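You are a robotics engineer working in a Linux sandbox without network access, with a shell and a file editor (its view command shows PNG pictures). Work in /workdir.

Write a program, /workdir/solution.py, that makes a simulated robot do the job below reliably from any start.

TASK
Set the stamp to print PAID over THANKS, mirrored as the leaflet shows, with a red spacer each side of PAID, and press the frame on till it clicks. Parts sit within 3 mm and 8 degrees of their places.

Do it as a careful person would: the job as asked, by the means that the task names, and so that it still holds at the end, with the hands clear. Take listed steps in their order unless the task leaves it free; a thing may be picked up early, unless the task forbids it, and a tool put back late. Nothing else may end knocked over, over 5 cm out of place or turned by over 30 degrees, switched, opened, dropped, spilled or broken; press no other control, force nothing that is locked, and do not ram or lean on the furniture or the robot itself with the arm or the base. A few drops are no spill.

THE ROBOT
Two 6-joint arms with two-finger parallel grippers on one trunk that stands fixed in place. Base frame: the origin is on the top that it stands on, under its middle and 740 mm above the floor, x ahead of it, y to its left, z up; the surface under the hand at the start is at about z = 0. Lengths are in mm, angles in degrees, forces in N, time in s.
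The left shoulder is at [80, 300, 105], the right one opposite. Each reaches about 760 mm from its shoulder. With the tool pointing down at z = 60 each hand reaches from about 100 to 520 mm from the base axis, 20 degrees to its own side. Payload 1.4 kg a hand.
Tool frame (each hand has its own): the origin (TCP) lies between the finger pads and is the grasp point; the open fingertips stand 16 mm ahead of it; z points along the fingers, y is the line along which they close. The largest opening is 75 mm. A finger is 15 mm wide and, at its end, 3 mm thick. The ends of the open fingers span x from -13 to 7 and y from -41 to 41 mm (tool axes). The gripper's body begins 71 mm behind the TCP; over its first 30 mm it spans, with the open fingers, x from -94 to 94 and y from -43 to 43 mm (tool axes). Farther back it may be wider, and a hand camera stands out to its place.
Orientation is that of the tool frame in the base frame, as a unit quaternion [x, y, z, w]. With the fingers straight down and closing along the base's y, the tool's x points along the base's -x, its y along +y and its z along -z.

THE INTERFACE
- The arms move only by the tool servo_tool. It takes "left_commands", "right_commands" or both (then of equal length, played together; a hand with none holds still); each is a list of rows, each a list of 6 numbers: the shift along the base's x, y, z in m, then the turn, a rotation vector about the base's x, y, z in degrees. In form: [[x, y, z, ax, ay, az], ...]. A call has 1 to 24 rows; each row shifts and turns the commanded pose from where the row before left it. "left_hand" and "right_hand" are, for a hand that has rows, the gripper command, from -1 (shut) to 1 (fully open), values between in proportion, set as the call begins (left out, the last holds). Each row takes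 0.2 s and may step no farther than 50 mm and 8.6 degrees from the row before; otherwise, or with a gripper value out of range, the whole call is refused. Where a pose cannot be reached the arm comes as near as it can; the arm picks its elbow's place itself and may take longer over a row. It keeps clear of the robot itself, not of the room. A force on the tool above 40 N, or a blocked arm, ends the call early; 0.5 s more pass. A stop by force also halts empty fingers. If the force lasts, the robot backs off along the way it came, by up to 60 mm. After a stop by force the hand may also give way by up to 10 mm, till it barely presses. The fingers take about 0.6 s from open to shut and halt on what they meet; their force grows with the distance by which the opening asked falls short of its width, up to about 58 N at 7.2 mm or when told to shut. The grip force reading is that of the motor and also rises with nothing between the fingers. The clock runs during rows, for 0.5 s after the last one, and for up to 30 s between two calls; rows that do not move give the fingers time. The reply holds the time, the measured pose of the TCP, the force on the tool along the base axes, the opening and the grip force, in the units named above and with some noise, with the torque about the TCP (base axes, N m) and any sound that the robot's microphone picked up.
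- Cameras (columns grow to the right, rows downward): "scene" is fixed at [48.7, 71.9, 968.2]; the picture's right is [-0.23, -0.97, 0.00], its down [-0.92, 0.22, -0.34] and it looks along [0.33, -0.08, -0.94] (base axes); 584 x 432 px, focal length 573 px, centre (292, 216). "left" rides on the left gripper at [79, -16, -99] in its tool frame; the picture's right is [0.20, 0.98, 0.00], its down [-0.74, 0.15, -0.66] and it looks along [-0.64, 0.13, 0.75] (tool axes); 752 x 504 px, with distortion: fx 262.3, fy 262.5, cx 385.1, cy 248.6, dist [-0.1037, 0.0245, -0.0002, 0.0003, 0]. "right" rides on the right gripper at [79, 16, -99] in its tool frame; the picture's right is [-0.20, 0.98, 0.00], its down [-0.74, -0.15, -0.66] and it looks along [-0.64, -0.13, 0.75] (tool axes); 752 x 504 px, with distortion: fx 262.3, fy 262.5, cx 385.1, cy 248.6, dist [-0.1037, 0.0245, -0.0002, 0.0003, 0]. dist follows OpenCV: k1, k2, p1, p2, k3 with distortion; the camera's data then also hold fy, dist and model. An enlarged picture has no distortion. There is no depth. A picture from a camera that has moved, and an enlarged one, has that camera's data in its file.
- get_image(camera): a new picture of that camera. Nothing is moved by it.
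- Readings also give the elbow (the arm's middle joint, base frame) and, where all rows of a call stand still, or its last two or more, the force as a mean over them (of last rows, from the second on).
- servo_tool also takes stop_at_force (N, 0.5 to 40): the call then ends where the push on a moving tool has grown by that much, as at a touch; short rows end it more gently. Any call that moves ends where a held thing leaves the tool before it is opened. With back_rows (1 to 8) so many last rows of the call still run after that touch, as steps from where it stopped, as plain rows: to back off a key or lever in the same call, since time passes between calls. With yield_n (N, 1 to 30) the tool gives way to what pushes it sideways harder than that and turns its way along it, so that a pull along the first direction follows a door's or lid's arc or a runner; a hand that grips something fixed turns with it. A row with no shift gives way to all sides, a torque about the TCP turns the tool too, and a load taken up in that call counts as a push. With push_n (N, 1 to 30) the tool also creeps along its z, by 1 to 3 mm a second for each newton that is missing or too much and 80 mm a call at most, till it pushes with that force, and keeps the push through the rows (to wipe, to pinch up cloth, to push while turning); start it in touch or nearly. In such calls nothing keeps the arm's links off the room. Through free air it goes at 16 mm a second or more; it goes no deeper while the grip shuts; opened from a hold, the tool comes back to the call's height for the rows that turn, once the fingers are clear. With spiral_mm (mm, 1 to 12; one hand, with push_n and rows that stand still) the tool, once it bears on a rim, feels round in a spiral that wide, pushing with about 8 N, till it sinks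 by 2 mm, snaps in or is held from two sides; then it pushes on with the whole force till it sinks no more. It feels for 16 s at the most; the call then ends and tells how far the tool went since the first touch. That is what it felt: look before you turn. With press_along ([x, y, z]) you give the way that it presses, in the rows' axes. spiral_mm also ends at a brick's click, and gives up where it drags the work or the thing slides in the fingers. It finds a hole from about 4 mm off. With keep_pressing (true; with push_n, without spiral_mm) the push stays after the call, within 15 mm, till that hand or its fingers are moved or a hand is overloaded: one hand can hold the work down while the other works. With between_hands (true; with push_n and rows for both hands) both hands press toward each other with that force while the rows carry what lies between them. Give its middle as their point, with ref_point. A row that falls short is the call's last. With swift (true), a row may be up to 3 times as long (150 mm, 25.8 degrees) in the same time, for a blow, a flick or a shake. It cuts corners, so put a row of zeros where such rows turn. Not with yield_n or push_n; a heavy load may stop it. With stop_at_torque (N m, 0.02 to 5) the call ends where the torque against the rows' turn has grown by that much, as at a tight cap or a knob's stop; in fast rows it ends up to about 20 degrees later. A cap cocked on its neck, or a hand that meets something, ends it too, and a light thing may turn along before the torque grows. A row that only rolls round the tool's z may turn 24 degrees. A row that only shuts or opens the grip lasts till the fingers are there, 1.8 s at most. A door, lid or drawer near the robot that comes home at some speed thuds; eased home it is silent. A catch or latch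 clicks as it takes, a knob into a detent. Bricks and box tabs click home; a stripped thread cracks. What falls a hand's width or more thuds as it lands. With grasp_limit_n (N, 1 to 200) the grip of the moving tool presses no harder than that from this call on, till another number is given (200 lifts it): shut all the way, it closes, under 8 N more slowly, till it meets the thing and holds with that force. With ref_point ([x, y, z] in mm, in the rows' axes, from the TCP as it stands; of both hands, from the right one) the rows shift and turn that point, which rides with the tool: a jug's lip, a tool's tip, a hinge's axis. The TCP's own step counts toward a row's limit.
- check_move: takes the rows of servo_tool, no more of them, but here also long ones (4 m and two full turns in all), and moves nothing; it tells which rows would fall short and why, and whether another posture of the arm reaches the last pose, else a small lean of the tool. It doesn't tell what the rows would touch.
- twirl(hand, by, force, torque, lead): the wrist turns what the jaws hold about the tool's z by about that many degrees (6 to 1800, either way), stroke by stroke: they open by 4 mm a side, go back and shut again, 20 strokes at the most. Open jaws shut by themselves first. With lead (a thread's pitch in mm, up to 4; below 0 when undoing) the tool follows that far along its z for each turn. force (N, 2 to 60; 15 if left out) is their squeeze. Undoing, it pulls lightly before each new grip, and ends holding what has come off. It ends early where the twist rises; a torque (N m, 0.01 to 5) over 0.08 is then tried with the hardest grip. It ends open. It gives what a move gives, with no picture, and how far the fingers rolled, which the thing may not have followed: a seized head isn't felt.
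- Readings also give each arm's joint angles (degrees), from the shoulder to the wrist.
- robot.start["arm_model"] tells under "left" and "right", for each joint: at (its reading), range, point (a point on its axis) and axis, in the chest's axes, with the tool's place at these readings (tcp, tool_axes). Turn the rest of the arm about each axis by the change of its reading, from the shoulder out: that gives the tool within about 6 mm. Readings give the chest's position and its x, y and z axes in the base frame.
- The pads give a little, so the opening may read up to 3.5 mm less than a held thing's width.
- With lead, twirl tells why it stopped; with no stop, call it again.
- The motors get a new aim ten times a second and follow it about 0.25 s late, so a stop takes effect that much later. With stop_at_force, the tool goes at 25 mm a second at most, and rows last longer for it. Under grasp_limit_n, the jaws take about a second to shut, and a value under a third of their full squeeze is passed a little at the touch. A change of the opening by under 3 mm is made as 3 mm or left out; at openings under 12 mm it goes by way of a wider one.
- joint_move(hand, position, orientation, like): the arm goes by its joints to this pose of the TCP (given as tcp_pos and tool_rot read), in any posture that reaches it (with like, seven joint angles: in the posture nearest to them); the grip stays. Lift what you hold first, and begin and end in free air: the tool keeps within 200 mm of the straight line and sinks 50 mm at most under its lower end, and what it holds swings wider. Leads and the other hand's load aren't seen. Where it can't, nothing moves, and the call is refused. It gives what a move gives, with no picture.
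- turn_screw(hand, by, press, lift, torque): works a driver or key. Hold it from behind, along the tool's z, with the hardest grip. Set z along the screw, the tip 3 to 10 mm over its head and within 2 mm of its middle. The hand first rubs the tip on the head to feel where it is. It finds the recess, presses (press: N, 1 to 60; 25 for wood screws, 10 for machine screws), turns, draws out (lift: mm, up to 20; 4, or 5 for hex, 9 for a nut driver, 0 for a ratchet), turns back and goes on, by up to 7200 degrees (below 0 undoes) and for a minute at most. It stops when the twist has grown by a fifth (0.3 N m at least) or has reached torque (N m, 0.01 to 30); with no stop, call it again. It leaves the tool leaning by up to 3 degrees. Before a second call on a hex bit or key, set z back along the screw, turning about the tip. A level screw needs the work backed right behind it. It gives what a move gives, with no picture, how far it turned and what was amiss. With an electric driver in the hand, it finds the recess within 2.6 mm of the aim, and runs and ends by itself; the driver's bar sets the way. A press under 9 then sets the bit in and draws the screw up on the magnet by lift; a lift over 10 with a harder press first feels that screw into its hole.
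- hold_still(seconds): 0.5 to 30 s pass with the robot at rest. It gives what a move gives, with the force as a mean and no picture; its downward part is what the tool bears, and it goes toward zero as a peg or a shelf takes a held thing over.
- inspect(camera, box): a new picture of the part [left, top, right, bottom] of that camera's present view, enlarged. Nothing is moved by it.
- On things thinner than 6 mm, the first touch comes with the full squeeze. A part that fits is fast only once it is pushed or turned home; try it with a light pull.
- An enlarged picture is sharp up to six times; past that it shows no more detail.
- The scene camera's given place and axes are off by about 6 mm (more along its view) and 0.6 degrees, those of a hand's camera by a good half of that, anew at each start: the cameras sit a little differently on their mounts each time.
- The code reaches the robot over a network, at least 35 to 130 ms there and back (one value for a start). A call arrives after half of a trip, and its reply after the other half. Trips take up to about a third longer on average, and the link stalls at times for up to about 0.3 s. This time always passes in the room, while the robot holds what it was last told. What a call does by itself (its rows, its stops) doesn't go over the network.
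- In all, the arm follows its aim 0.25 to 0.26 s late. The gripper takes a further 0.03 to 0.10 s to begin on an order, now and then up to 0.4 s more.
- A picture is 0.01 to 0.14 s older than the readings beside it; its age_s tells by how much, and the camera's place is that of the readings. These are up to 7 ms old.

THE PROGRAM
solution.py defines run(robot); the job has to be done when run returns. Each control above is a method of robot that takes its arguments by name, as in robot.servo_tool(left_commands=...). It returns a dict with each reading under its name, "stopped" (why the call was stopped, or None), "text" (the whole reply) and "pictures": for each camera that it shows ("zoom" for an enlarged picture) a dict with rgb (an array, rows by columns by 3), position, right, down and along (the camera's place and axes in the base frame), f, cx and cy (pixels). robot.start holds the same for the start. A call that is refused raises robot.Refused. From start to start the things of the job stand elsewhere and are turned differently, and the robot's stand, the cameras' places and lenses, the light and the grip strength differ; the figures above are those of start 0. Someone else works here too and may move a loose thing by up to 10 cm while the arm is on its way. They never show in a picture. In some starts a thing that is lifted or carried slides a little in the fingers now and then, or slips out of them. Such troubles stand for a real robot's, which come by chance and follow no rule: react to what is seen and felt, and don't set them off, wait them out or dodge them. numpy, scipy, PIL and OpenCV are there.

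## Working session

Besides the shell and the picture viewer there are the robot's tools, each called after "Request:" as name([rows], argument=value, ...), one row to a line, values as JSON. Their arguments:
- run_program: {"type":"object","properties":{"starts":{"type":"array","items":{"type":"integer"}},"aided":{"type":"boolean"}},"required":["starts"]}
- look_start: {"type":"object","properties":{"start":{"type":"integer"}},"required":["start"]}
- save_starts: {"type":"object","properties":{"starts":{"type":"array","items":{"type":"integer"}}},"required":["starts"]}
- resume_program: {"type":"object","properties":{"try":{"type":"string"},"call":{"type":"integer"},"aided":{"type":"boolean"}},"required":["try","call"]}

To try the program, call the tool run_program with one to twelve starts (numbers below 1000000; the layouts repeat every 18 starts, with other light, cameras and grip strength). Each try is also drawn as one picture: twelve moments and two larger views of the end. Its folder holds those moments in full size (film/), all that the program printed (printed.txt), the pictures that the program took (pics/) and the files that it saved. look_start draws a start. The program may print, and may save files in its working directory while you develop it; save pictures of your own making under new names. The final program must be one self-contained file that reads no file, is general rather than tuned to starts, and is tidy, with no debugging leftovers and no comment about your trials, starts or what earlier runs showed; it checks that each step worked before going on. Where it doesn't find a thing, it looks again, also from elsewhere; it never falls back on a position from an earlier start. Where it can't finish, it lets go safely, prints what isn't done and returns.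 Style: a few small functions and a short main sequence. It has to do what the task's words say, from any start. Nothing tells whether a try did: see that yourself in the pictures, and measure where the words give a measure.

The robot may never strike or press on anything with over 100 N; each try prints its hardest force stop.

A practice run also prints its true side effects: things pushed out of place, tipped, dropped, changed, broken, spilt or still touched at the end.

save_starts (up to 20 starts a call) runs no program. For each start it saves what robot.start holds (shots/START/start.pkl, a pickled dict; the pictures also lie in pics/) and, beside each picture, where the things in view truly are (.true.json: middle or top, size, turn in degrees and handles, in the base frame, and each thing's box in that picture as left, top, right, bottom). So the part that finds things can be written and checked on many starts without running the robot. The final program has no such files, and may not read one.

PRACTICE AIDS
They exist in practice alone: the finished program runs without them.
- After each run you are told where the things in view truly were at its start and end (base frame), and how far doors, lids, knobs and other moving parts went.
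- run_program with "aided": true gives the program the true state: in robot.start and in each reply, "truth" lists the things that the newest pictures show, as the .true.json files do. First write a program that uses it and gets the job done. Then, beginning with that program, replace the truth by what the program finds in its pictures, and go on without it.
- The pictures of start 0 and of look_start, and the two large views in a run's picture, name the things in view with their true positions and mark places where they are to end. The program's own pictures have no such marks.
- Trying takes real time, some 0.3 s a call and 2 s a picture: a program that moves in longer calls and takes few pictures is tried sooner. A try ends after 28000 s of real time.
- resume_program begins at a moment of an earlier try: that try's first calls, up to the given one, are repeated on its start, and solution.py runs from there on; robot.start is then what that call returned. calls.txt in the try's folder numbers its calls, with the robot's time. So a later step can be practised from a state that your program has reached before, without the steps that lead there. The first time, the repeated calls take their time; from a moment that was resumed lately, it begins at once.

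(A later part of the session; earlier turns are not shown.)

```bash
cd /workdir && wc -l src/*.py && cat src/a_geo.py src/b_shapes.py
```

```text
  101 src/a_geo.py
  116 src/b_shapes.py
  190 src/c_vision.py
  216 src/d_arm.py
  161 src/e_ground.py
  106 src/f_plan.py
  145 src/g_act.py
  134 src/h_stamp.py
   71 src/z_main.py
 1240 total
from contextlib import suppress
from functools import lru_cache
from itertools import product

import cv2
import numpy as np
from numpy.linalg import inv, norm
from scipy.spatial.transform import Rotation


class Setback(Exception):
    """A step did not work."""


class OutOfReach(Setback):
    """This arm cannot do the step."""


class Slip(Setback):
    """The held thing has left the fingers."""


class Lost(Exception):
    """The job cannot be finished."""


# ---------------------------------------------------------------- geometry (mm, degrees)


def rot(x=0.0, y=0.0, z=0.0):
    """The rotation with this rotation vector."""
    return cv2.Rodrigues(np.radians([x, y, z], dtype=float))[0]


def rotvec(R):
    return Rotation.from_matrix(R[:3, :3]).as_rotvec(degrees=True)


def pose(p=(0, 0, 0), R=np.eye(3)):
    T = np.eye(4)
    T[:3, :3], T[:3, 3] = R, p
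    return T


def turn(x=0.0, y=0.0, z=0.0):
    return pose(R=rot(x, y, z))


def raised(T, height):
    return pose((0, 0, height)) @ T


def apply(T, points):
    return np.asarray(points, float) @ T[:3, :3].T + T[:3, 3]


def nudge(T, d):
    return T @ pose(d[:3], rot(*d[3:]))


def offset(A, B):
    """Shift and turn from pose A to pose B, in A's axes."""
    M = inv(A) @ B
    return np.r_[M[:3, 3], rotvec(M)]


def unit(v):
    return v / (norm(v, axis=-1, keepdims=True) + 1e-9)


def apart(a, b):
    return norm(a[:2] - b[:2])


def heading(v):
    return np.degrees(np.arctan2(v[1], v[0]))


def aligning(a, b):
    """The least rotation that takes direction a to direction b."""
    axis = np.cross(a, b)
    return rot(*unit(axis) * np.degrees(np.arctan2(norm(axis), np.dot(a, b))))


def box(x, y, z):
    """A box from its ranges, as rows of least and greatest corner."""
    return np.sort(np.array([x, y, z], float).T, axis=0)


def lattice_points(corners, pitch):
    """Points on a box's faces, at most this far apart."""
    points = np.array(list(product(*(np.linspace(a, b, int((b - a) / pitch) + 2) for a, b in corners.T))))
    return points[(points[:, None] == corners).any((1, 2))]


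def hidden(points, eye, boxes):
    """Which points one of the boxes hides from the eye."""
    ray = (eye - points + 1e-9)[:, None]
    a, b = ((boxes[:, 0] + .1) - points[:, None]) / ray, ((boxes[:, 1] - .1) - points[:, None]) / ray
    return (np.maximum(np.minimum(a, b).max(2), 0) < np.minimum(np.maximum(a, b).min(2), 1)).any(1)


# ---------------------------------------------------------------- the parts

SPACER, UNREAD, MOUNT, FRAME = "spacer", "unread block", "mount", "frame"
BEND = [(np.sin(a), np.cos(a)) for a in np.radians(np.arange(0, 181, 30))]
S_HALF = [(0, 0), (1.5, .35), (2.8, 1.2), (3.35, 2.5), (2.9, 3.8), (1.6, 4.7), (0, 5), (-1.8, 4.6), (-3.1, 3.4)]
GLYPHS = {  # middle lines of the 2 mm strokes, mirrored, as seen on an upright block
    "P": [[(3.2, -5), (3.2, 5)] + [(-.5 - 3 * s, 2.15 + 2.85 * c) for s, c in BEND] + [(3.2, -.7)]],
    "A": [[(-4, -5), (0, 5), (4, -5)], [(-2.7, -1.8), (2.7, -1.8)]],
    "I": [[(0, -5), (0, 5)]],
    "D": [[(3.6, -5), (3.6, 5)] + [(.8 - 4.45 * s, 5 * c) for s, c in BEND] + [(3.6, -5)]],
    "T": [[(-4, 5), (4, 5)], [(0, -5), (0, 5)]],
    "H": [[(-3.5, -5), (-3.5, 5)], [(3.5, -5), (3.5, 5)], [(-3.5, 0), (3.5, 0)]],
    "N": [[(-3.4, 5), (-3.4, -5), (3.4, 5), (3.4, -5)]],
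    "K": [[(3.2, -5), (3.2, 5)], [(-3.3, 5), (3.2, -1.2)], [(-3.8, -5), (.9, .9)]],
    "S": [S_HALF, [(-x, -y) for x, y in S_HALF]],
    "L": [[(3.1, 5), (3.1, -5), (-3.3, -5)]],
    "E": [[(-3.2, 5), (3.4, 5), (3.4, -5), (-3.2, -5)], [(-2.3, 0), (3.4, 0)]],
}
X, Y, Z = np.eye(3)


def strokes(letter):
    return np.array([pair for line in GLYPHS.get(letter, []) for pair in zip(line, line[1:])], float)


def stroke_distance(points, letter):
    a, b = strokes(letter).transpose(1, 0, 2)
    d = points[..., None, :2] - a
    t = np.clip((d * (b - a)).sum(-1) / ((b - a) ** 2).sum(-1), 0, 1)
    return norm(d - t[..., None] * (b - a), axis=-1).min(-1)


def along(a, b, step):
    """The middles of equal parts of a line, and one part as a vector."""
    n = max(1, round(norm(b - a) / step))
    return [(a + (b - a) * (i + .5) / n, (b - a) / n) for i in range(n)]


def box_edges(corners, step, bevel):
    """Edge samples of a box with bevelled ends: place, run, two lines, three face normals."""
    axes = np.eye(3)
    for i, j, k in ((0, 1, 2), (1, 2, 0), (2, 0, 1)):
        for a, b in ((0, 0), (0, 1), (1, 0), (1, 1)):
            base = axes[j] * corners[a, j] + axes[k] * corners[b, k]
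            one, other, cut = axes[j] * (2 * a - 1), axes[k] * (2 * b - 1), bevel * (i < 2)
            for p, run in along(base + axes[i] * (corners[0, i] + 1), base + axes[i] * (corners[1, i] - 1), step):
                yield p, run, p - cut * other, p - cut * one, one, one + other, other


def glyph_edges(letter, step):
    """Edge samples, as in box_edges, of the raised letter."""
    for a, b in strokes(letter):
        for p, run in along(np.r_[a, 14], np.r_[b, 14], step):
            for side in (np.cross(unit(run), Z), np.cross(Z, unit(run))):
                if stroke_distance(p + 1.6 * side, letter) > 1.4:
                    yield p + side - Z, run, p + side, p + side - 2 * Z, Z, side, 0 * Z


class Shape:
    """The edges of a part made of boxes."""

    def __init__(self, boxes, step, bevel=1.0, letter=None):
        self.boxes = self.own_boxes = np.array(boxes)
        self.rows = self.own_rows = np.array([*(e for b in boxes for e in box_edges(b, step, bevel)), *glyph_edges(letter, step)])
        self.radius = norm(self.boxes, axis=2).max()
        self.size = np.ptp(self.boxes, (0, 1))
        self.points = lattice_points(np.array([self.boxes.min((0, 1)), self.boxes.max((0, 1))]), 9)

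    def fill(self, parts):
        """From now on it looks as it does with these parts in it."""
        self.boxes = np.vstack([self.own_boxes] + [p.shape.boxes + p.place for p in parts])
        self.rows = np.vstack([self.own_rows] + [p.shape.rows + np.outer([1, 0, 1, 1, 0, 0, 0], p.place) for p in parts])

    def edges(self, eye):
        """What the eye sees: places, runs, the two lines of each edge and how plain each line is."""
        rows = self.rows[~hidden(self.rows[:, 0], eye, self.boxes)]
        front = (((eye - rows[:, :1]) * rows[:, 4:]).sum(2) > 0).astype(int)
        weight = np.array([0, 1, .35])[front[:, :2] + front[:, 1:]]
        seen = weight.any(1)
        return rows[seen, 0], rows[seen, 1], rows[seen, 2:4], weight[seen]


def bars(length, rail, bar, z):
    """The two end bars, two rails and middle bar that both the mount and the frame have."""
    return [box((-length, length), (-bar, bar), z)] + [
        b for s in (-1, 1) for b in (box((s * length, s * 54), (-29, 29), z),
                                     box((-length, length), (s * rail, s * 29), z))]


SHAPES = {name: Shape([box((-7, 7), (-8, 8), (-12, 12))], 1.6, letter=name) for name in [*GLYPHS, UNREAD]}
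SHAPES[SPACER] = Shape([box((-7, 7), (-8, 8), (-10.5, 10.5))], 1.6)
SHAPES[MOUNT] = Shape(bars(42.9, 23.75, 7.25, (-9, 0)) + [box((-54, 54), (-29, 29), (-35, -9))], 4, .85)
SHAPES[FRAME] = Shape(bars(43.2, 24.05, 6.95, (-4.4, 4.4)), 4, .95)
GRID = np.stack(np.meshgrid(np.arange(-9, 9.1, .5), np.arange(-9, 9.1, .5), [13]), -1)[:, :, 0]
TEMPLATES = {name: np.clip(1.7 - stroke_distance(GRID[5:-5, 6:-6], name), 0, 1).astype("f4") for name in GLYPHS}


class Thing:
    """A part and its pose."""

    def __init__(self, name, T):
        self.name, self.T = name, T

    shape = property(lambda self: SHAPES[self.name or UNREAD])
    place = property(lambda self: self.T[:3, 3])
    points = property(lambda self: apply(self.T, self.shape.points))
    foot = property(lambda self: self.points[:, 2].min())
    upright = property(lambda self: self.T[2, 2] > .9)
    width = property(lambda self: self.shape.size[abs(self.T[1, :3]).argmax()])  # along y, the line of a grip

    def likenesses(self):
        """The poses in which it looks the same."""
        flips = [turn(), turn(x=180)] if self.name == SPACER else [turn()]
        turns = [turn(), turn(z=180)] if self.name in (*"HINS", SPACER, FRAME, MOUNT, UNREAD) else [turn()]
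        return [self.T @ flip @ half for flip in flips for half in turns]
```

```bash
cd /workdir && cat src/c_vision.py
```

```text
# ---------------------------------------------------------------- seeing


def camera_pose(picture):
    return pose(picture["position"], rot(*rotvec(np.array([picture["right"], picture["down"], picture["along"]]).T)))


class View:
    """A hand camera's picture, with the camera's place."""

    def __init__(self, picture, T, screens=()):
        self.T, self.eye, self.to_camera = T, T[:3, 3], inv(T)
        self.picture, self.screens = picture, list(screens)  # screens: (pose, boxes) of what stands in the way
        self.f = np.array([picture["f"], picture.get("fy", picture["f"])])
        self.centre = np.array([picture["cx"], picture["cy"]]) - .5
        self.k1, self.k2 = picture.get("dist", (0, 0))[:2]
        self.size = np.array(picture["rgb"].shape[1::-1])
        r, g, b = cv2.split(np.log(cv2.GaussianBlur(picture["rgb"].astype("f4"), (0, 0), .8) + 12))
        self.image = cv2.merge([g, 3 * ((r + b) / 2 - g), r - b])  # brightness, lack of green, warmth

    def pixels(self, points):
        q = apply(self.to_camera, points)
        x = q[..., :2] / np.maximum(q[..., 2:], 1)
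        r = np.minimum((x * x).sum(-1, keepdims=True), 5)
        return self.centre + self.f * x * (1 + self.k1 * r + self.k2 * r * r)

    def rays(self, uv):
        x = seen = (uv - self.centre) / self.f
        for _ in range(8):
            r = (x * x).sum(-1, keepdims=True)
            x = seen / (1 + self.k1 * r + self.k2 * r * r)
        return unit(x @ self.T[:3, :2].T + self.T[:3, 2])

    def scale(self, point):
        """Pixels a millimetre at this point."""
        return norm(self.pixels(point + self.T[:3, 0]) - self.pixels(point))

    def sample(self, uv, image=None):
        image = self.image if image is None else image
        values = cv2.remap(image, uv.reshape(len(uv), -1, 2).astype("f4"), None, cv2.INTER_LINEAR,
                           borderMode=cv2.BORDER_REPLICATE)
        return values.reshape(uv.shape[:-1] + image.shape[2:])

    def shows(self, points):
        uv = self.pixels(points)
        seen = ((uv > 3) & (uv < self.size - 4)).all(-1)
        for T, boxes in self.screens:
            seen &= ~hidden(apply(inv(T), points), apply(inv(T), self.eye), boxes)
        return seen


def edge_peaks(view, lines, weight, run, normal, spread):
    """Offsets along the normals at which the picture has an edge, with their strengths."""
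    steps, half = np.linspace(-3 * spread - 1, 3 * spread + 1, 33), max(1, spread / 3)
    across = (steps[:, None] + [-half, half])[:, :, None, None] * normal[:, None, None, None, None]
    lengthwise = np.linspace(-.5, .5, 7)[:, None] * run[:, None, None, None, None]
    colour = view.sample(view.pixels(lines)[:, :, None, None, None] + across + lengthwise).mean(4)
    contrast = np.sqrt(norm(colour[:, :, :, 1] - colour[:, :, :, 0], axis=3) + .02) - .2
    g = np.maximum((contrast * weight[..., None]).sum(1), 0)
    left, mid, right = g[:, :-2], g[:, 1:-1], g[:, 2:]
    between = np.clip((right - left) / (2 * (2 * mid - left - right) + 1e-9), -.5, .5) * (steps[1] - steps[0])
    return steps[1:-1] + between, (mid / (g.max(1, keepdims=True) + .05)) ** 2 * ((mid > left) & (mid >= right))


def fit(view, shape, T, spreads=None, slack=(10, 10, 10, 4, 4, 4)):
    """Pull a pose onto the picture's edges. Gives the pose and the share of edges that were found."""
    start, prior, share = T, np.diag(1 / np.square(slack)), 0
    for spread in spreads or (1.5, 1, .6, .4, .25, .15)[0 if shape.radius > 30 else 2:]:
        spread = max(spread * view.scale(T[:3, 3]), .6)
        points, runs, lines, weight = shape.edges(apply(inv(T), view.eye))
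        seen = view.shows(apply(T, points))
        if seen.mean() < .25:
            return T, 0
        points, runs, lines, weight = points[seen], runs[seen], lines[seen], weight[seen]
        uv = view.pixels(apply(T, points))
        run = view.pixels(apply(T, points + runs)) - uv
        normal = unit(run[:, ::-1] * [-1, 1])
        J = np.stack([((view.pixels(apply(nudge(T, e / 100), points)) - uv) * normal).sum(1) * 100
                      for e in np.eye(6)], 1)
        places, strength = edge_peaks(view, apply(T, lines), weight, run, normal, spread)
        worth = weight.max(1) * norm(run, axis=1) / norm(run, axis=1).mean()
        step = np.zeros(6)
        for _ in range(5):
            w = strength * np.exp(-.5 * ((places - (J @ step)[:, None]) / spread) ** 2)
            aim, found = (w * places).sum(1) / (w.sum(1) + 1e-9), w.sum(1) / (w.sum(1) + .15)
            k = found * worth / (2 * spread ** 2)
            step = np.linalg.solve(J.T @ (J * k[:, None]) + prior, J.T @ (k * aim) + prior @ offset(T, start))
        T, share = nudge(T, step), np.average(found, weights=worth) / .85
    return T, share


def search(view, shape, poses, reach, cell):
    """Slide each pose across the picture to where its edges agree best. The best come first."""
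    centre = poses[0][:3, 3]
    pitch, mid = view.scale(centre) * cell, view.pixels(centre)
    r = int(reach / cell)
    n = int(1.4 * shape.radius / cell) + r
    ticks = np.arange(-n, n + 1) * pitch
    crop = view.sample(mid + np.stack(np.meshgrid(ticks, ticks), -1), cv2.GaussianBlur(view.image, (0, 0), pitch / 2))
    gx, gy = cv2.Sobel(crop, -1, 1, 0) / 4, cv2.Sobel(crop, -1, 0, 1) / 4
    layers = []
    for a in np.arange(12) * np.pi / 12:
        c, s = float(np.cos(a)), float(np.sin(a))
        edge = np.maximum(norm(gx * c + gy * s, axis=2) - norm(gy * c - gx * s, axis=2), 0)
        layers.append(cv2.GaussianBlur(edge / (edge + .1), (0, 0), .8))
    windows = np.lib.stride_tricks.sliding_window_view(np.array(layers), (2 * r + 1, 2 * r + 1), (1, 2))
    results = []
    for T in poses:
        _, runs, lines, weight = shape.edges(apply(inv(T), view.eye))
        points = lines[np.arange(len(lines)), weight.argmax(1)]
        uv = view.pixels(apply(T, points))
        run = view.pixels(apply(T, points + runs)) - uv
        layer = np.rint(np.arctan2(run[:, 0], -run[:, 1]) * 12 / np.pi).astype(int) % 12
        u, v = np.clip(np.rint((uv - mid) / pitch).astype(int) + n - r, 0, 2 * (n - r)).T
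        worth = (weight.max(1) * norm(run, axis=1)).astype("f4")
        scores = np.tensordot(worth / worth.sum(), windows[layer, v, u], 1)
        row, column = np.unravel_index(scores.argmax(), scores.shape)
        results.append((scores.max(), pose(view.T[:3, :2] @ [column - r, row - r] * cell) @ T))
    return [T for _, T in sorted(results, key=lambda result: -result[0])]


def ink_map(view, point):
    """How much darker than their surroundings strokes of a letter's width are."""
    width = int(3.2 * view.scale(point)) * 2 + 1
    return cv2.morphologyEx(view.image[..., 0], cv2.MORPH_BLACKHAT, np.ones((width, width), "u1"))


def read_letter(view, ink, T):
    """The letter on the block's +z end: agreement, name and the pose in which it is upright."""
    results = []
    for quarter in range(4):
        turned = T @ turn(z=90 * quarter)
        face = view.sample(view.pixels(apply(turned, GRID)), ink)
        for name, template in TEMPLATES.items():
            _, score, _, (u, v) = cv2.minMaxLoc(cv2.matchTemplate(face, template, cv2.TM_CCOEFF_NORMED))
            results.append((score * min(1, face.std() / .12), name, turned @ pose(((u - 6) / 2, (v - 5) / 2, 0))))
    return max(results, key=lambda result: result[0])


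def name_block(view, ink, T):
    """Work out what a box-shaped fit is. Gives a score, the name and the pose."""
    T = T if (view.eye - T[:3, 3]) @ T[:3, 2] > 0 else T @ turn(x=180)
    eye = unit(apply(inv(T), view.eye))
    agreement, name, upright = read_letter(view, ink, T)
    results = []
    if agreement > .55 and eye[2] > .3:
        upright, share = fit(view, SHAPES[name], upright)
        results.append((share + read_letter(view, ink, upright)[0] - .8, name, upright))
    T, share = fit(view, SHAPES[UNREAD], T, (.25, .15))
    end = GRID[10:-10, 10:-10]
    sides = [(end * [1, 2, 0] + [0, 0, 7 * np.sign(eye[0])])[..., [2, 0, 1]],
             (end * [1, 2, 0] + [0, 0, 8 * np.sign(eye[1])])[..., [0, 2, 1]]]
    on_end, on_side = (np.percentile(view.sample(view.pixels(apply(T, p)), ink), 85)
                       for p in (end, sides[int(abs(eye[1]) > abs(eye[0]))]))
    doubt = .05 + .3 * (on_side > .25) + .15 * (abs(T[2, 2]) > .5)
    return results + [(share - doubt, UNREAD, T if on_end > .3 else T @ turn(x=180))]


def resting_poses(view, point, rests, yaws, scales=(1, .94, 1.06)):
    return [pose(view.eye + (point - view.eye) * s, rot(z=yaw) @ rest) for s in scales for rest in rests for yaw in yaws]


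def identify(view, kind, point):
    """The name and pose of the thing near this point; no name if nothing fits."""
    shape, ink, results = SHAPES[kind], ink_map(view, point), []
    large = kind in (MOUNT, FRAME)
    for rests in ([np.eye(3)], [rot(x=90), rot(y=90)])[:2 - large]:
        poses = resting_poses(view, point, rests, range(0, 360 if kind == MOUNT else 180, 5 if large else 10))
        for T in search(view, shape, poses, *((24, 1.5) if large else (9, .7)))[:4]:
            T, share = fit(view, shape, T)
            results += name_block(view, ink, T) if kind == UNREAD else [(share, kind, T)]
    score, name, T = max(results, key=lambda result: result[0])
    if score < (.48 if large else .7) or abs(T[2, :3]).max() < .98 or abs(T[2, 3] - point[2]) > 25:
        return None, pose(point)
    return name, T @ turn(x=180) if name == SPACER and T[2, 2] < -.5 else T


def follow(view, thing, reach, slack=(10, 10, 10, 2, 2, 4)):
    """Find a thing again within this reach of where it was. Tells whether that worked."""
    large = thing.shape.radius > 30
    poses = [pose((thing.place - view.eye) * s) @ thing.T for s in ((0, -.07, .07) if reach > 10 else (0,))]
    fits = [fit(view, thing.shape, T, slack=slack) for T in search(view, thing.shape, poses, reach, 1 if large else .7)]
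    T, share = max(fits, key=lambda result: result[1])
    if reach > 10:
        T, share = fit(view, thing.shape, T, slack=slack)
    found = share > (.45 if large else .66)
    if found:
        thing.T = T
    return found
```

```bash
cd /workdir && cat src/d_arm.py src/e_ground.py
```

```text
# ---------------------------------------------------------------- the arms

DOWN = turn(y=180)
TIP = np.array([3.3, 0, 15.5])  # where a thing's middle line meets the fingers' ends
WRIST = (-44, 0, -165)
FOREARM = lattice_points(box((-150, 70), (-38, 38), (0, 100)), 20)  # from the wrist, x outward


@lru_cache(maxsize=None)
def hand_boxes(gap):
    """Slices of the fingers, the gripper's body and the camera."""
    fingers = [box((z - 22, 8), (s * gap / 2, s * (gap / 2 + np.interp(z, (-50, -14, 12), (25, 7.5, 4)))), (z - 4, z + 4))
               for z in range(12, -70, -8) for s in (-1, 1)]
    return np.array(fingers + [box((-94, 20), (-45, 45), (-170, -68)), box((60, 102), (-32, 32), (-125, -85))])


@lru_cache(maxsize=None)
def hand_points(gap):
    return np.vstack([lattice_points(corners, 9) for corners in hand_boxes(gap)])


def row(A, B):
    return [*(B[:3, 3] - A[:3, 3]) / 1000, *rotvec(B[:3, :3] @ A[:3, :3].T)]


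def rows(poses):
    return np.array([row(A, B) for A, B in zip(poses, poses[1:])])


class Chain:
    """An arm's joints."""

    def __init__(self, start, name):
        model, chest = start["arm_model"][name], pose(start["chest position"], np.transpose(start["chest axes"]))
        self.used = np.any(model["axis"], 1)
        self.axes = unit(np.array(model["axis"])[self.used] @ chest[:3, :3].T)
        self.points = apply(chest, model["point"])[self.used]
        self.home, self.limits = np.array(model["at"])[self.used], np.array(model["range"])[self.used]
        self.limits[2, 0] = 35  # a straighter elbow makes the hand unsteady
        self.tool = chest @ pose(model["tcp"], rot(*rotvec(np.transpose(model["tool_axes"]))))

    def forward(self, q):
        """The tool's pose and its Jacobian."""
        T, axes, points = np.eye(4), [], []
        for axis, point, angle in zip(self.axes, self.points, q - self.home):
            axes.append(T[:3, :3] @ axis)
            points.append(apply(T, point))
            R = rot(*axis * angle)
            T = T @ pose(point - R @ point, R)
        T = T @ self.tool
        return T, np.c_[np.radians(np.cross(axes, T[:3, 3] - points)), axes].T

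    def bearing(self, T):
        return heading(apply(T, WRIST) - self.points[0])

    def solve(self, T):
        """The joint angles for a pose and the least margin to their limits."""
        bearing, sense = self.bearing(T), self.axes[0, 2]
        q = np.array([sense * bearing, 15, 90, 70, 90, -sense * ((heading(T[:3, 1]) - bearing + 90) % 360 - 180)])
        for _ in range(15):
            reached, J = self.forward(q)
            error = np.multiply(row(reached, T), [1000, 1000, 1000, 1, 1, 1])
            if abs(error).max() < .02:
                return q, min((q - self.limits[:, 0]).min(), (self.limits[:, 1] - q).min())
            step = np.linalg.solve(J.T @ J + 1e-3 * np.eye(6), J.T @ error)
            q = q + step * min(1, 25 / abs(step).max())
        return q, -99


class Arm:
    """An arm with its gripper and camera. Its poses are the readings, levelled by what the camera has seen."""

    def __init__(self, robot, name):
        self.robot, self.name, self.chain = robot, name, Chain(robot.start, name)
        self.foot, self.inward = self.chain.points[0] * [1, 1, 0], -np.sign(self.chain.points[0, 1])
        self.load = None  # what it holds, posed in the tool's axes
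        self.read(robot.start)
        self.given_camera = inv(self.reading) @ camera_pose(robot.start["pictures"][name])
        self.camera, self.tilts = self.given_camera, []  # tilts: (place, what the readings lack there)
        self.wide = View(robot.start["pictures"][name], self.camera)

    def read(self, reply):
        position, quaternion = reply[f"{self.name}_tcp_pos"], reply[f"{self.name}_tool_rot"]
        self.reading = pose(position, Rotation.from_quat(quaternion).as_matrix())
        self.joints = np.array(reply[f"{self.name}_joint angles"])[self.chain.used]
        self.gap, self.force = reply[f"{self.name}_finger_gap"], np.array(reply[f"{self.name}_ft_force"])
        if self.load and self.gap < self.load.width - 6:
            name, self.load = self.load.name, None
            raise Slip(f"the {name} is not in the fingers")
        return reply

    def levelling(self, T):
        swing = rot(z=self.chain.bearing(T))
        _, tilt = min(self.tilts, key=lambda entry: apart(entry[0], T[:3, 3]), default=(None, np.eye(3)))
        return swing @ tilt @ swing.T

    def as_read(self, T):
        return pose(T[:3, 3], self.levelling(T).T @ T[:3, :3])

    @property
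    def pose(self):
        return pose(self.reading[:3, 3], self.levelling(self.reading) @ self.reading[:3, :3])

    def level(self, thing):
        """Learn the hand's true tilt here from a thing that rests on the table, and set its pose right."""
        before, here, swing = self.pose, self.reading[:3, 3], rot(z=self.chain.bearing(self.reading))
        up = thing.T[:3, abs(thing.T[2, :3]).argmax()]
        tilt = swing.T @ aligning(up * np.sign(up[2]), Z) @ self.levelling(self.reading) @ swing
        self.tilts = [entry for entry in self.tilts if apart(entry[0], here) > 60] + [(here, tilt)]
        thing.T = self.pose @ inv(before) @ thing.T

    def carried(self):
        return Thing(self.load.name, self.pose @ self.load.T)

    def points(self, T, gap=None):
        """Points of the forearm and the hand at this pose: with its load, or open this wide."""
        held = [self.load.points] if self.load and gap is None else []
        return np.vstack([apply(pose(apply(T, WRIST), rot(z=self.chain.bearing(T))), FOREARM),
                          apply(T, np.vstack([hand_points(round(gap or self.gap))] + held))])

    def play(self, steps, gap=None, **options):
        if gap is not None:
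            options[f"{self.name}_hand"] = float(np.clip(gap / 37.5 - 1, -1, 1))
        for i in range(0, len(steps), 24):
            options[f"{self.name}_commands"] = np.array(steps[i:i + 24], float).tolist()
            reply = self.read(self.robot.servo_tool(**options))
            if reply["stopped"]:
                break
        return reply

    def grip(self, gap, **options):
        return self.play([[0] * 6] * 5, gap, **options)

    def move(self, T, step=20, **options):
        """In a straight line."""
        whole = np.array(row(self.reading, self.as_read(T)))
        n = int(max(norm(whole[:3]) * 1000 / step, norm(whole[3:]) / 6)) + 1
        return self.play([whole / n] * n, **options)

    def ease(self, *poses):
        """The least margin to the joints' limits at these poses."""
        return min(self.chain.solve(self.as_read(T))[1] for T in poses)

    def reaches(self, *poses):
        return self.ease(*poses) > 2

    def path(self, *poses):
        """Poses, a row apart, on the way by the joints from where the arm stands through these."""
        corners, way = [self.joints] + [self.chain.solve(self.as_read(T))[0] for T in poses], []
        for a, b in zip(corners, corners[1:]):
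            for n in range(int(abs(b - a).max() / 6) + 1, 200):
                leg = [self.chain.forward(q)[0] for q in np.linspace(a, b, n + 1)]
                if (norm(rows(leg).reshape(n, 2, 3), axis=2) < (.035, 8)).all():
                    break
            way += leg[bool(way):]
        return way

    def allows(self, *poses):
        """Whether the robot can go through these poses and keep clear of itself."""
        way = self.path(*poses)
        way = [way[i] for i in np.unique(np.linspace(0, len(way) - 1, 25).round().astype(int))]
        return "fall short" not in self.robot.check_move(**{f"{self.name}_commands": rows(way).tolist()})["text"]

    def polar(self, radius, bearing, height, lean=0, roll=0):
        """A pose about the arm's foot. The bearing counts toward the other arm, the lean is outward."""
        return (pose(self.foot) @ turn(z=bearing * self.inward) @ pose((radius, 0, height)) @ turn(y=-lean)
                @ turn(z=roll) @ DOWN)

    def hubs(self, T):
        """Poses from which to travel: high over this one, and drawn in toward the arm's foot."""
        radius, bearing = self.place_of(T[:3, 3])
        roll = (heading(T[:3, 1]) - heading(T[:3, 3] - self.foot) + 90) % 360 - 180
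        return self.polar(np.clip(radius, 150, 290), bearing, 135, 0, np.clip(roll, -90, 90)), self.polar(165, bearing, 125, 18)

    def place_of(self, point):
        """The radius and bearing of a point."""
        return norm((point - self.foot)[:2]), heading(point - self.foot) * self.inward

    def look(self, point=None, radius=0, hiding=False):
        """The whole picture, or an enlarged one that shows this far around a point."""
        if point is None:
            picture = self.robot.get_image(camera=self.name)["pictures"][self.name]
        else:
            point = apply(inv(self.pose), point)
            half = np.clip(radius * self.wide.scale(point), 42, 250) * np.array([1.49, 1])
            middle = np.clip(self.wide.pixels(point), half, self.wide.size - half)
            corners = np.r_[middle - half, middle + half].round().astype(int).tolist()
            picture = self.robot.inspect(camera=self.name, box=corners)["pictures"]["zoom"]
        self.reading = camera_pose(picture) @ inv(self.given_camera)
        return self.view(picture, hiding)

    def view(self, picture, hiding=False):
        screens = [(self.pose, hand_boxes(round(self.gap + 2 * bool(self.load)))[:-1])]
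        if self.load and hiding:
            screens.append((self.pose @ self.load.T, self.load.shape.boxes))
        return View(picture, self.pose @ self.camera, screens)

    def calibrate(self, views):
        """Place the camera by the fingertips, which are dark in all of these like views."""
        view = View(views[0].picture, self.given_camera)
        light, ticks, sides, wanted = np.exp(np.max([v.image[..., 0] for v in views], 0)), np.arange(-12, 12, .1), [], []
        for side in (-1, 1):
            tip = np.array([6.5, side * (self.gap / 2 + 1.6), 15])
            uv = view.pixels(tip) + np.stack(np.meshgrid(ticks, ticks), -1) * view.scale(tip)
            shade = view.sample(uv, light)
            dark = (shade < (np.percentile(shade, 3) + np.median(shade)) / 2).astype("u1")
            _, labels, stats, _ = cv2.connectedComponentsWithStats(dark)
            finger = 1 + stats[1:, cv2.CC_STAT_AREA].argmax()
            end = slice(stats[finger, cv2.CC_STAT_TOP], stats[finger, cv2.CC_STAT_TOP] + 12)
            ray = view.rays(uv[end][labels[end] == finger].mean(0))
            sides.append(np.eye(3) - np.outer(ray, ray))
            wanted.append(sides[-1] @ tip)
        self.camera = pose(np.linalg.solve(sum(sides), sum(wanted)), self.given_camera[:3, :3])
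        self.wide = View(self.wide.picture, self.camera)


# ---------------------------------------------------------------- the table from above

CELL = 2
TABLE = np.stack(np.meshgrid(np.arange(-250, 750, CELL), np.arange(-550, 550, CELL), [10], indexing="ij"), -1)[:, :, 0]


def disc(radius):
    return cv2.getStructuringElement(cv2.MORPH_ELLIPSE, (int(radius / CELL) * 2 + 1,) * 2)


def morph(mask, operation, radius):
    return cv2.morphologyEx(mask.astype("u1"), operation, disc(radius)) > 0


def room(mask):
    """How far each cell is from the mask's edge."""
    return CELL * np.minimum(cv2.distanceTransform(mask.astype("u1"), cv2.DIST_L2, 5), 999)


def patches(mask):
    """The connected parts of a mask, each as a mask."""
    count, labels = cv2.connectedComponents(mask.astype("u1"))
    return (labels == i for i in range(1, count))


def cells(points):
    index = np.rint((points[..., :2] - TABLE[0, 0, :2]) / CELL).astype(int)
    return tuple(np.moveaxis(np.clip(index, 0, np.subtract(TABLE.shape[:2], 1)), -1, 0))


class Overhead:
    """A view laid flat on the table, sorted by colour into ground (table or board) and things."""

    def __init__(self, view):
        rays = unit(TABLE - view.eye)
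        self.eye, self.steep = view.eye, -rays[..., 2]
        seen = (self.steep > .48) & (rays @ view.T[:3, 2] > .45)
        seen[seen] = view.shows(TABLE[seen])
        self.seen = morph(seen, cv2.MORPH_ERODE, 4)
        _, pink, warmth = cv2.split(view.sample(view.pixels(TABLE)))
        tint = pink / 3 - .12 * warmth
        values = np.sort(tint[self.seen])
        third = len(values) // 3
        self.tint = tint - values[third // 2 + (values[third:] - values[:-third]).argmin()]
        self.blue = self.seen & (warmth < np.percentile(warmth[self.seen & (self.tint < .02)], 20) - .5)
        self.other = morph(self.seen & (self.tint > .04) & ~self.blue, cv2.MORPH_CLOSE, 2)
        self.ground = self.seen & ~self.other & ~self.blue
        inner = morph(self.ground, cv2.MORPH_ERODE, 4)
        warmest, coldest = (s * cv2.dilate(np.where(inner, s * warmth, -9), disc(6)) for s in (1, -1))
        self.step = warmest - coldest > .3  # the board's edges

    def spots(self):
        """Patches of the size of a part: the likely kind and the middle of each, the nearest first."""
        large = morph(self.other, cv2.MORPH_OPEN, 17)
        small = morph(self.other & ~morph(large, cv2.MORPH_DILATE, 4), cv2.MORPH_OPEN, 4)
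        frames = morph(morph(self.blue, cv2.MORPH_CLOSE, 14), cv2.MORPH_OPEN, 14)
        spots = []
        for kind, mask, least, most, height, rim in ((UNREAD, small, 130, 1500, 16, 6), (MOUNT, large, 4000, 16000, 32, 12),
                                                     (FRAME, frames, 4000, 9000, 10, 12)):
            for patch in patches(mask):
                middle, around = TABLE[patch].mean(0), morph(patch, cv2.MORPH_DILATE, rim) & ~patch
                if least < patch.sum() * CELL ** 2 < most and self.ground[around].mean() > .5 and self.steep[cells(middle)] > .6:
                    red = kind == UNREAD and np.median(self.tint[patch]) > .17
                    spots.append((SPACER if red else kind, at_height(self.eye, middle, height)))
        return sorted(spots, key=lambda spot: norm(spot[1] - self.eye))


def at_height(eye, point, height):
    return eye + (point - eye) * (eye[2] - height) / (eye[2] - point[2])


class Bench:
    """What the hands have seen of the table."""

    def __init__(self):
        self.things, self.steep = [], np.zeros(TABLE.shape[:2])
        self.ground, self.step = self.steep > 0, self.steep > 0

    def named(self, *names):
        return [thing for thing in self.things if thing.name in names]

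    def known(self, kind, point):
        """The thing that a spot is taken to be."""
        kinds = (kind,) if kind in (MOUNT, FRAME, SPACER) else (*GLYPHS, UNREAD)
        near = [t for t in self.named(*kinds) if apart(t.place, point) < 14 + t.shape.radius * .7]
        return min(near, key=lambda thing: apart(thing.place, point), default=None)

    def examine(self, arm, kind, point):
        """Enlarge a spot and note what it is."""
        name, T = identify(arm.look(point, SHAPES[kind].radius + 18), kind, point)
        old, new = self.known(kind, point), Thing(name, T)
        if name is None and (old or kind in (MOUNT, FRAME)):
            return None
        stale = [old] + self.named(*{name} & {MOUNT, FRAME}) + [t for t in self.named(None) if apart(t.place, point) < 25]
        self.things = [thing for thing in self.things if thing not in stale] + [new]
        return new if name else None

    def register(self, flat, spots):
        """Shift the things in view together onto their spots, for each arm's readings err in a way of their own."""
        things = [t for t in self.things if t.name != MOUNT and flat.steep[cells(t.place)] > .55]
        shifts = np.array([(point - t.place) * (1, 1, 0) for t in things for _, point in spots if apart(point, t.place) < 35])
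        agreeing = max((shifts[norm(shifts - shift, axis=1) < 7] for shift in sorted(shifts, key=norm)), key=len, default=[])
        for thing in things if len(agreeing) > 2 else []:
            thing.T = pose(agreeing.mean(0)) @ thing.T

    def scan(self, arm, near=None):
        """Bring up to date what the hand's camera shows. Gives the thing nearest to the point, looked at closely."""
        view = arm.look(hiding=True)
        flat = Overhead(view)
        spots = sorted(flat.spots(), key=lambda spot: 0 if near is None else apart(spot[1], near))
        self.register(flat, spots)
        first = self.examine(arm, *spots[0]) if spots else None
        if first:
            arm.level(first)
        flat = Overhead(arm.view(view.picture, hiding=True))
        better = flat.seen & (flat.steep > np.minimum(self.steep, .8))
        self.steep[better], self.ground[better], self.step[better] = flat.steep[better], flat.ground[better], flat.step[better]
        bare, found = room(flat.ground & (flat.steep > .6)) > 20, [first]
        for kind, point in flat.spots():
            thing = self.known(kind, point)
            if thing is None or thing not in found and thing.name == UNREAD and thing.upright:
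                thing = self.examine(arm, kind, point)
            elif thing not in found and kind not in (MOUNT, FRAME) and flat.steep[cells(point)] > .75:
                thing.T[:3, 3] = at_height(flat.eye, point, thing.place[2])
            found.append(thing)
        self.things = [t for t in self.things if t in found or t.name == MOUNT or not (
            bare[cells(t.place)] or any(f.name == t.name and apart(f.place, t.place) < 40 for f in filter(None, found)))]
        return first

    def solid(self):
        """Where large things stand, or nothing has been seen."""
        return morph(~self.ground, cv2.MORPH_OPEN, 42)

    def heights(self, margin, without=None):
        """How high things may stand in each cell. The leaflet ahead leans back."""
        heights = np.where(TABLE[..., 0] > 300, 2 * room(morph(self.solid(), cv2.MORPH_DILATE, margin)), 0).astype("f4")
        for thing in self.things:
            if thing is not without:
                outline = cv2.convexHull(np.stack(cells(thing.points)[::-1], 1).astype("i4"))
                top = 53 if thing.name == MOUNT else np.ptp(thing.points[:, 2]) + 10
                layer = cv2.dilate(cv2.fillConvexPoly(0 * heights, outline, float(top)), disc(margin))
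                heights = np.maximum(heights, layer)
        return heights


def trunk_room(points):
    """How far the points stay from the robot's trunk, which has a wide foot and reaches back as it rises."""
    x, y, z = points.T
    return (np.hypot(x - np.clip(x, -.33 * np.maximum(z - 80, 0), 0), y) - np.interp(z, (35, 50, 80), (50, 38, 30))).min()


def headroom(heights, points):
    """How far the points stay above the things."""
    below = heights[cells(points)]
    return np.where(below > 0, points[:, 2] - below, 99).min()


def clearance(heights, points):
    return min(headroom(heights, points), trunk_room(points))
```

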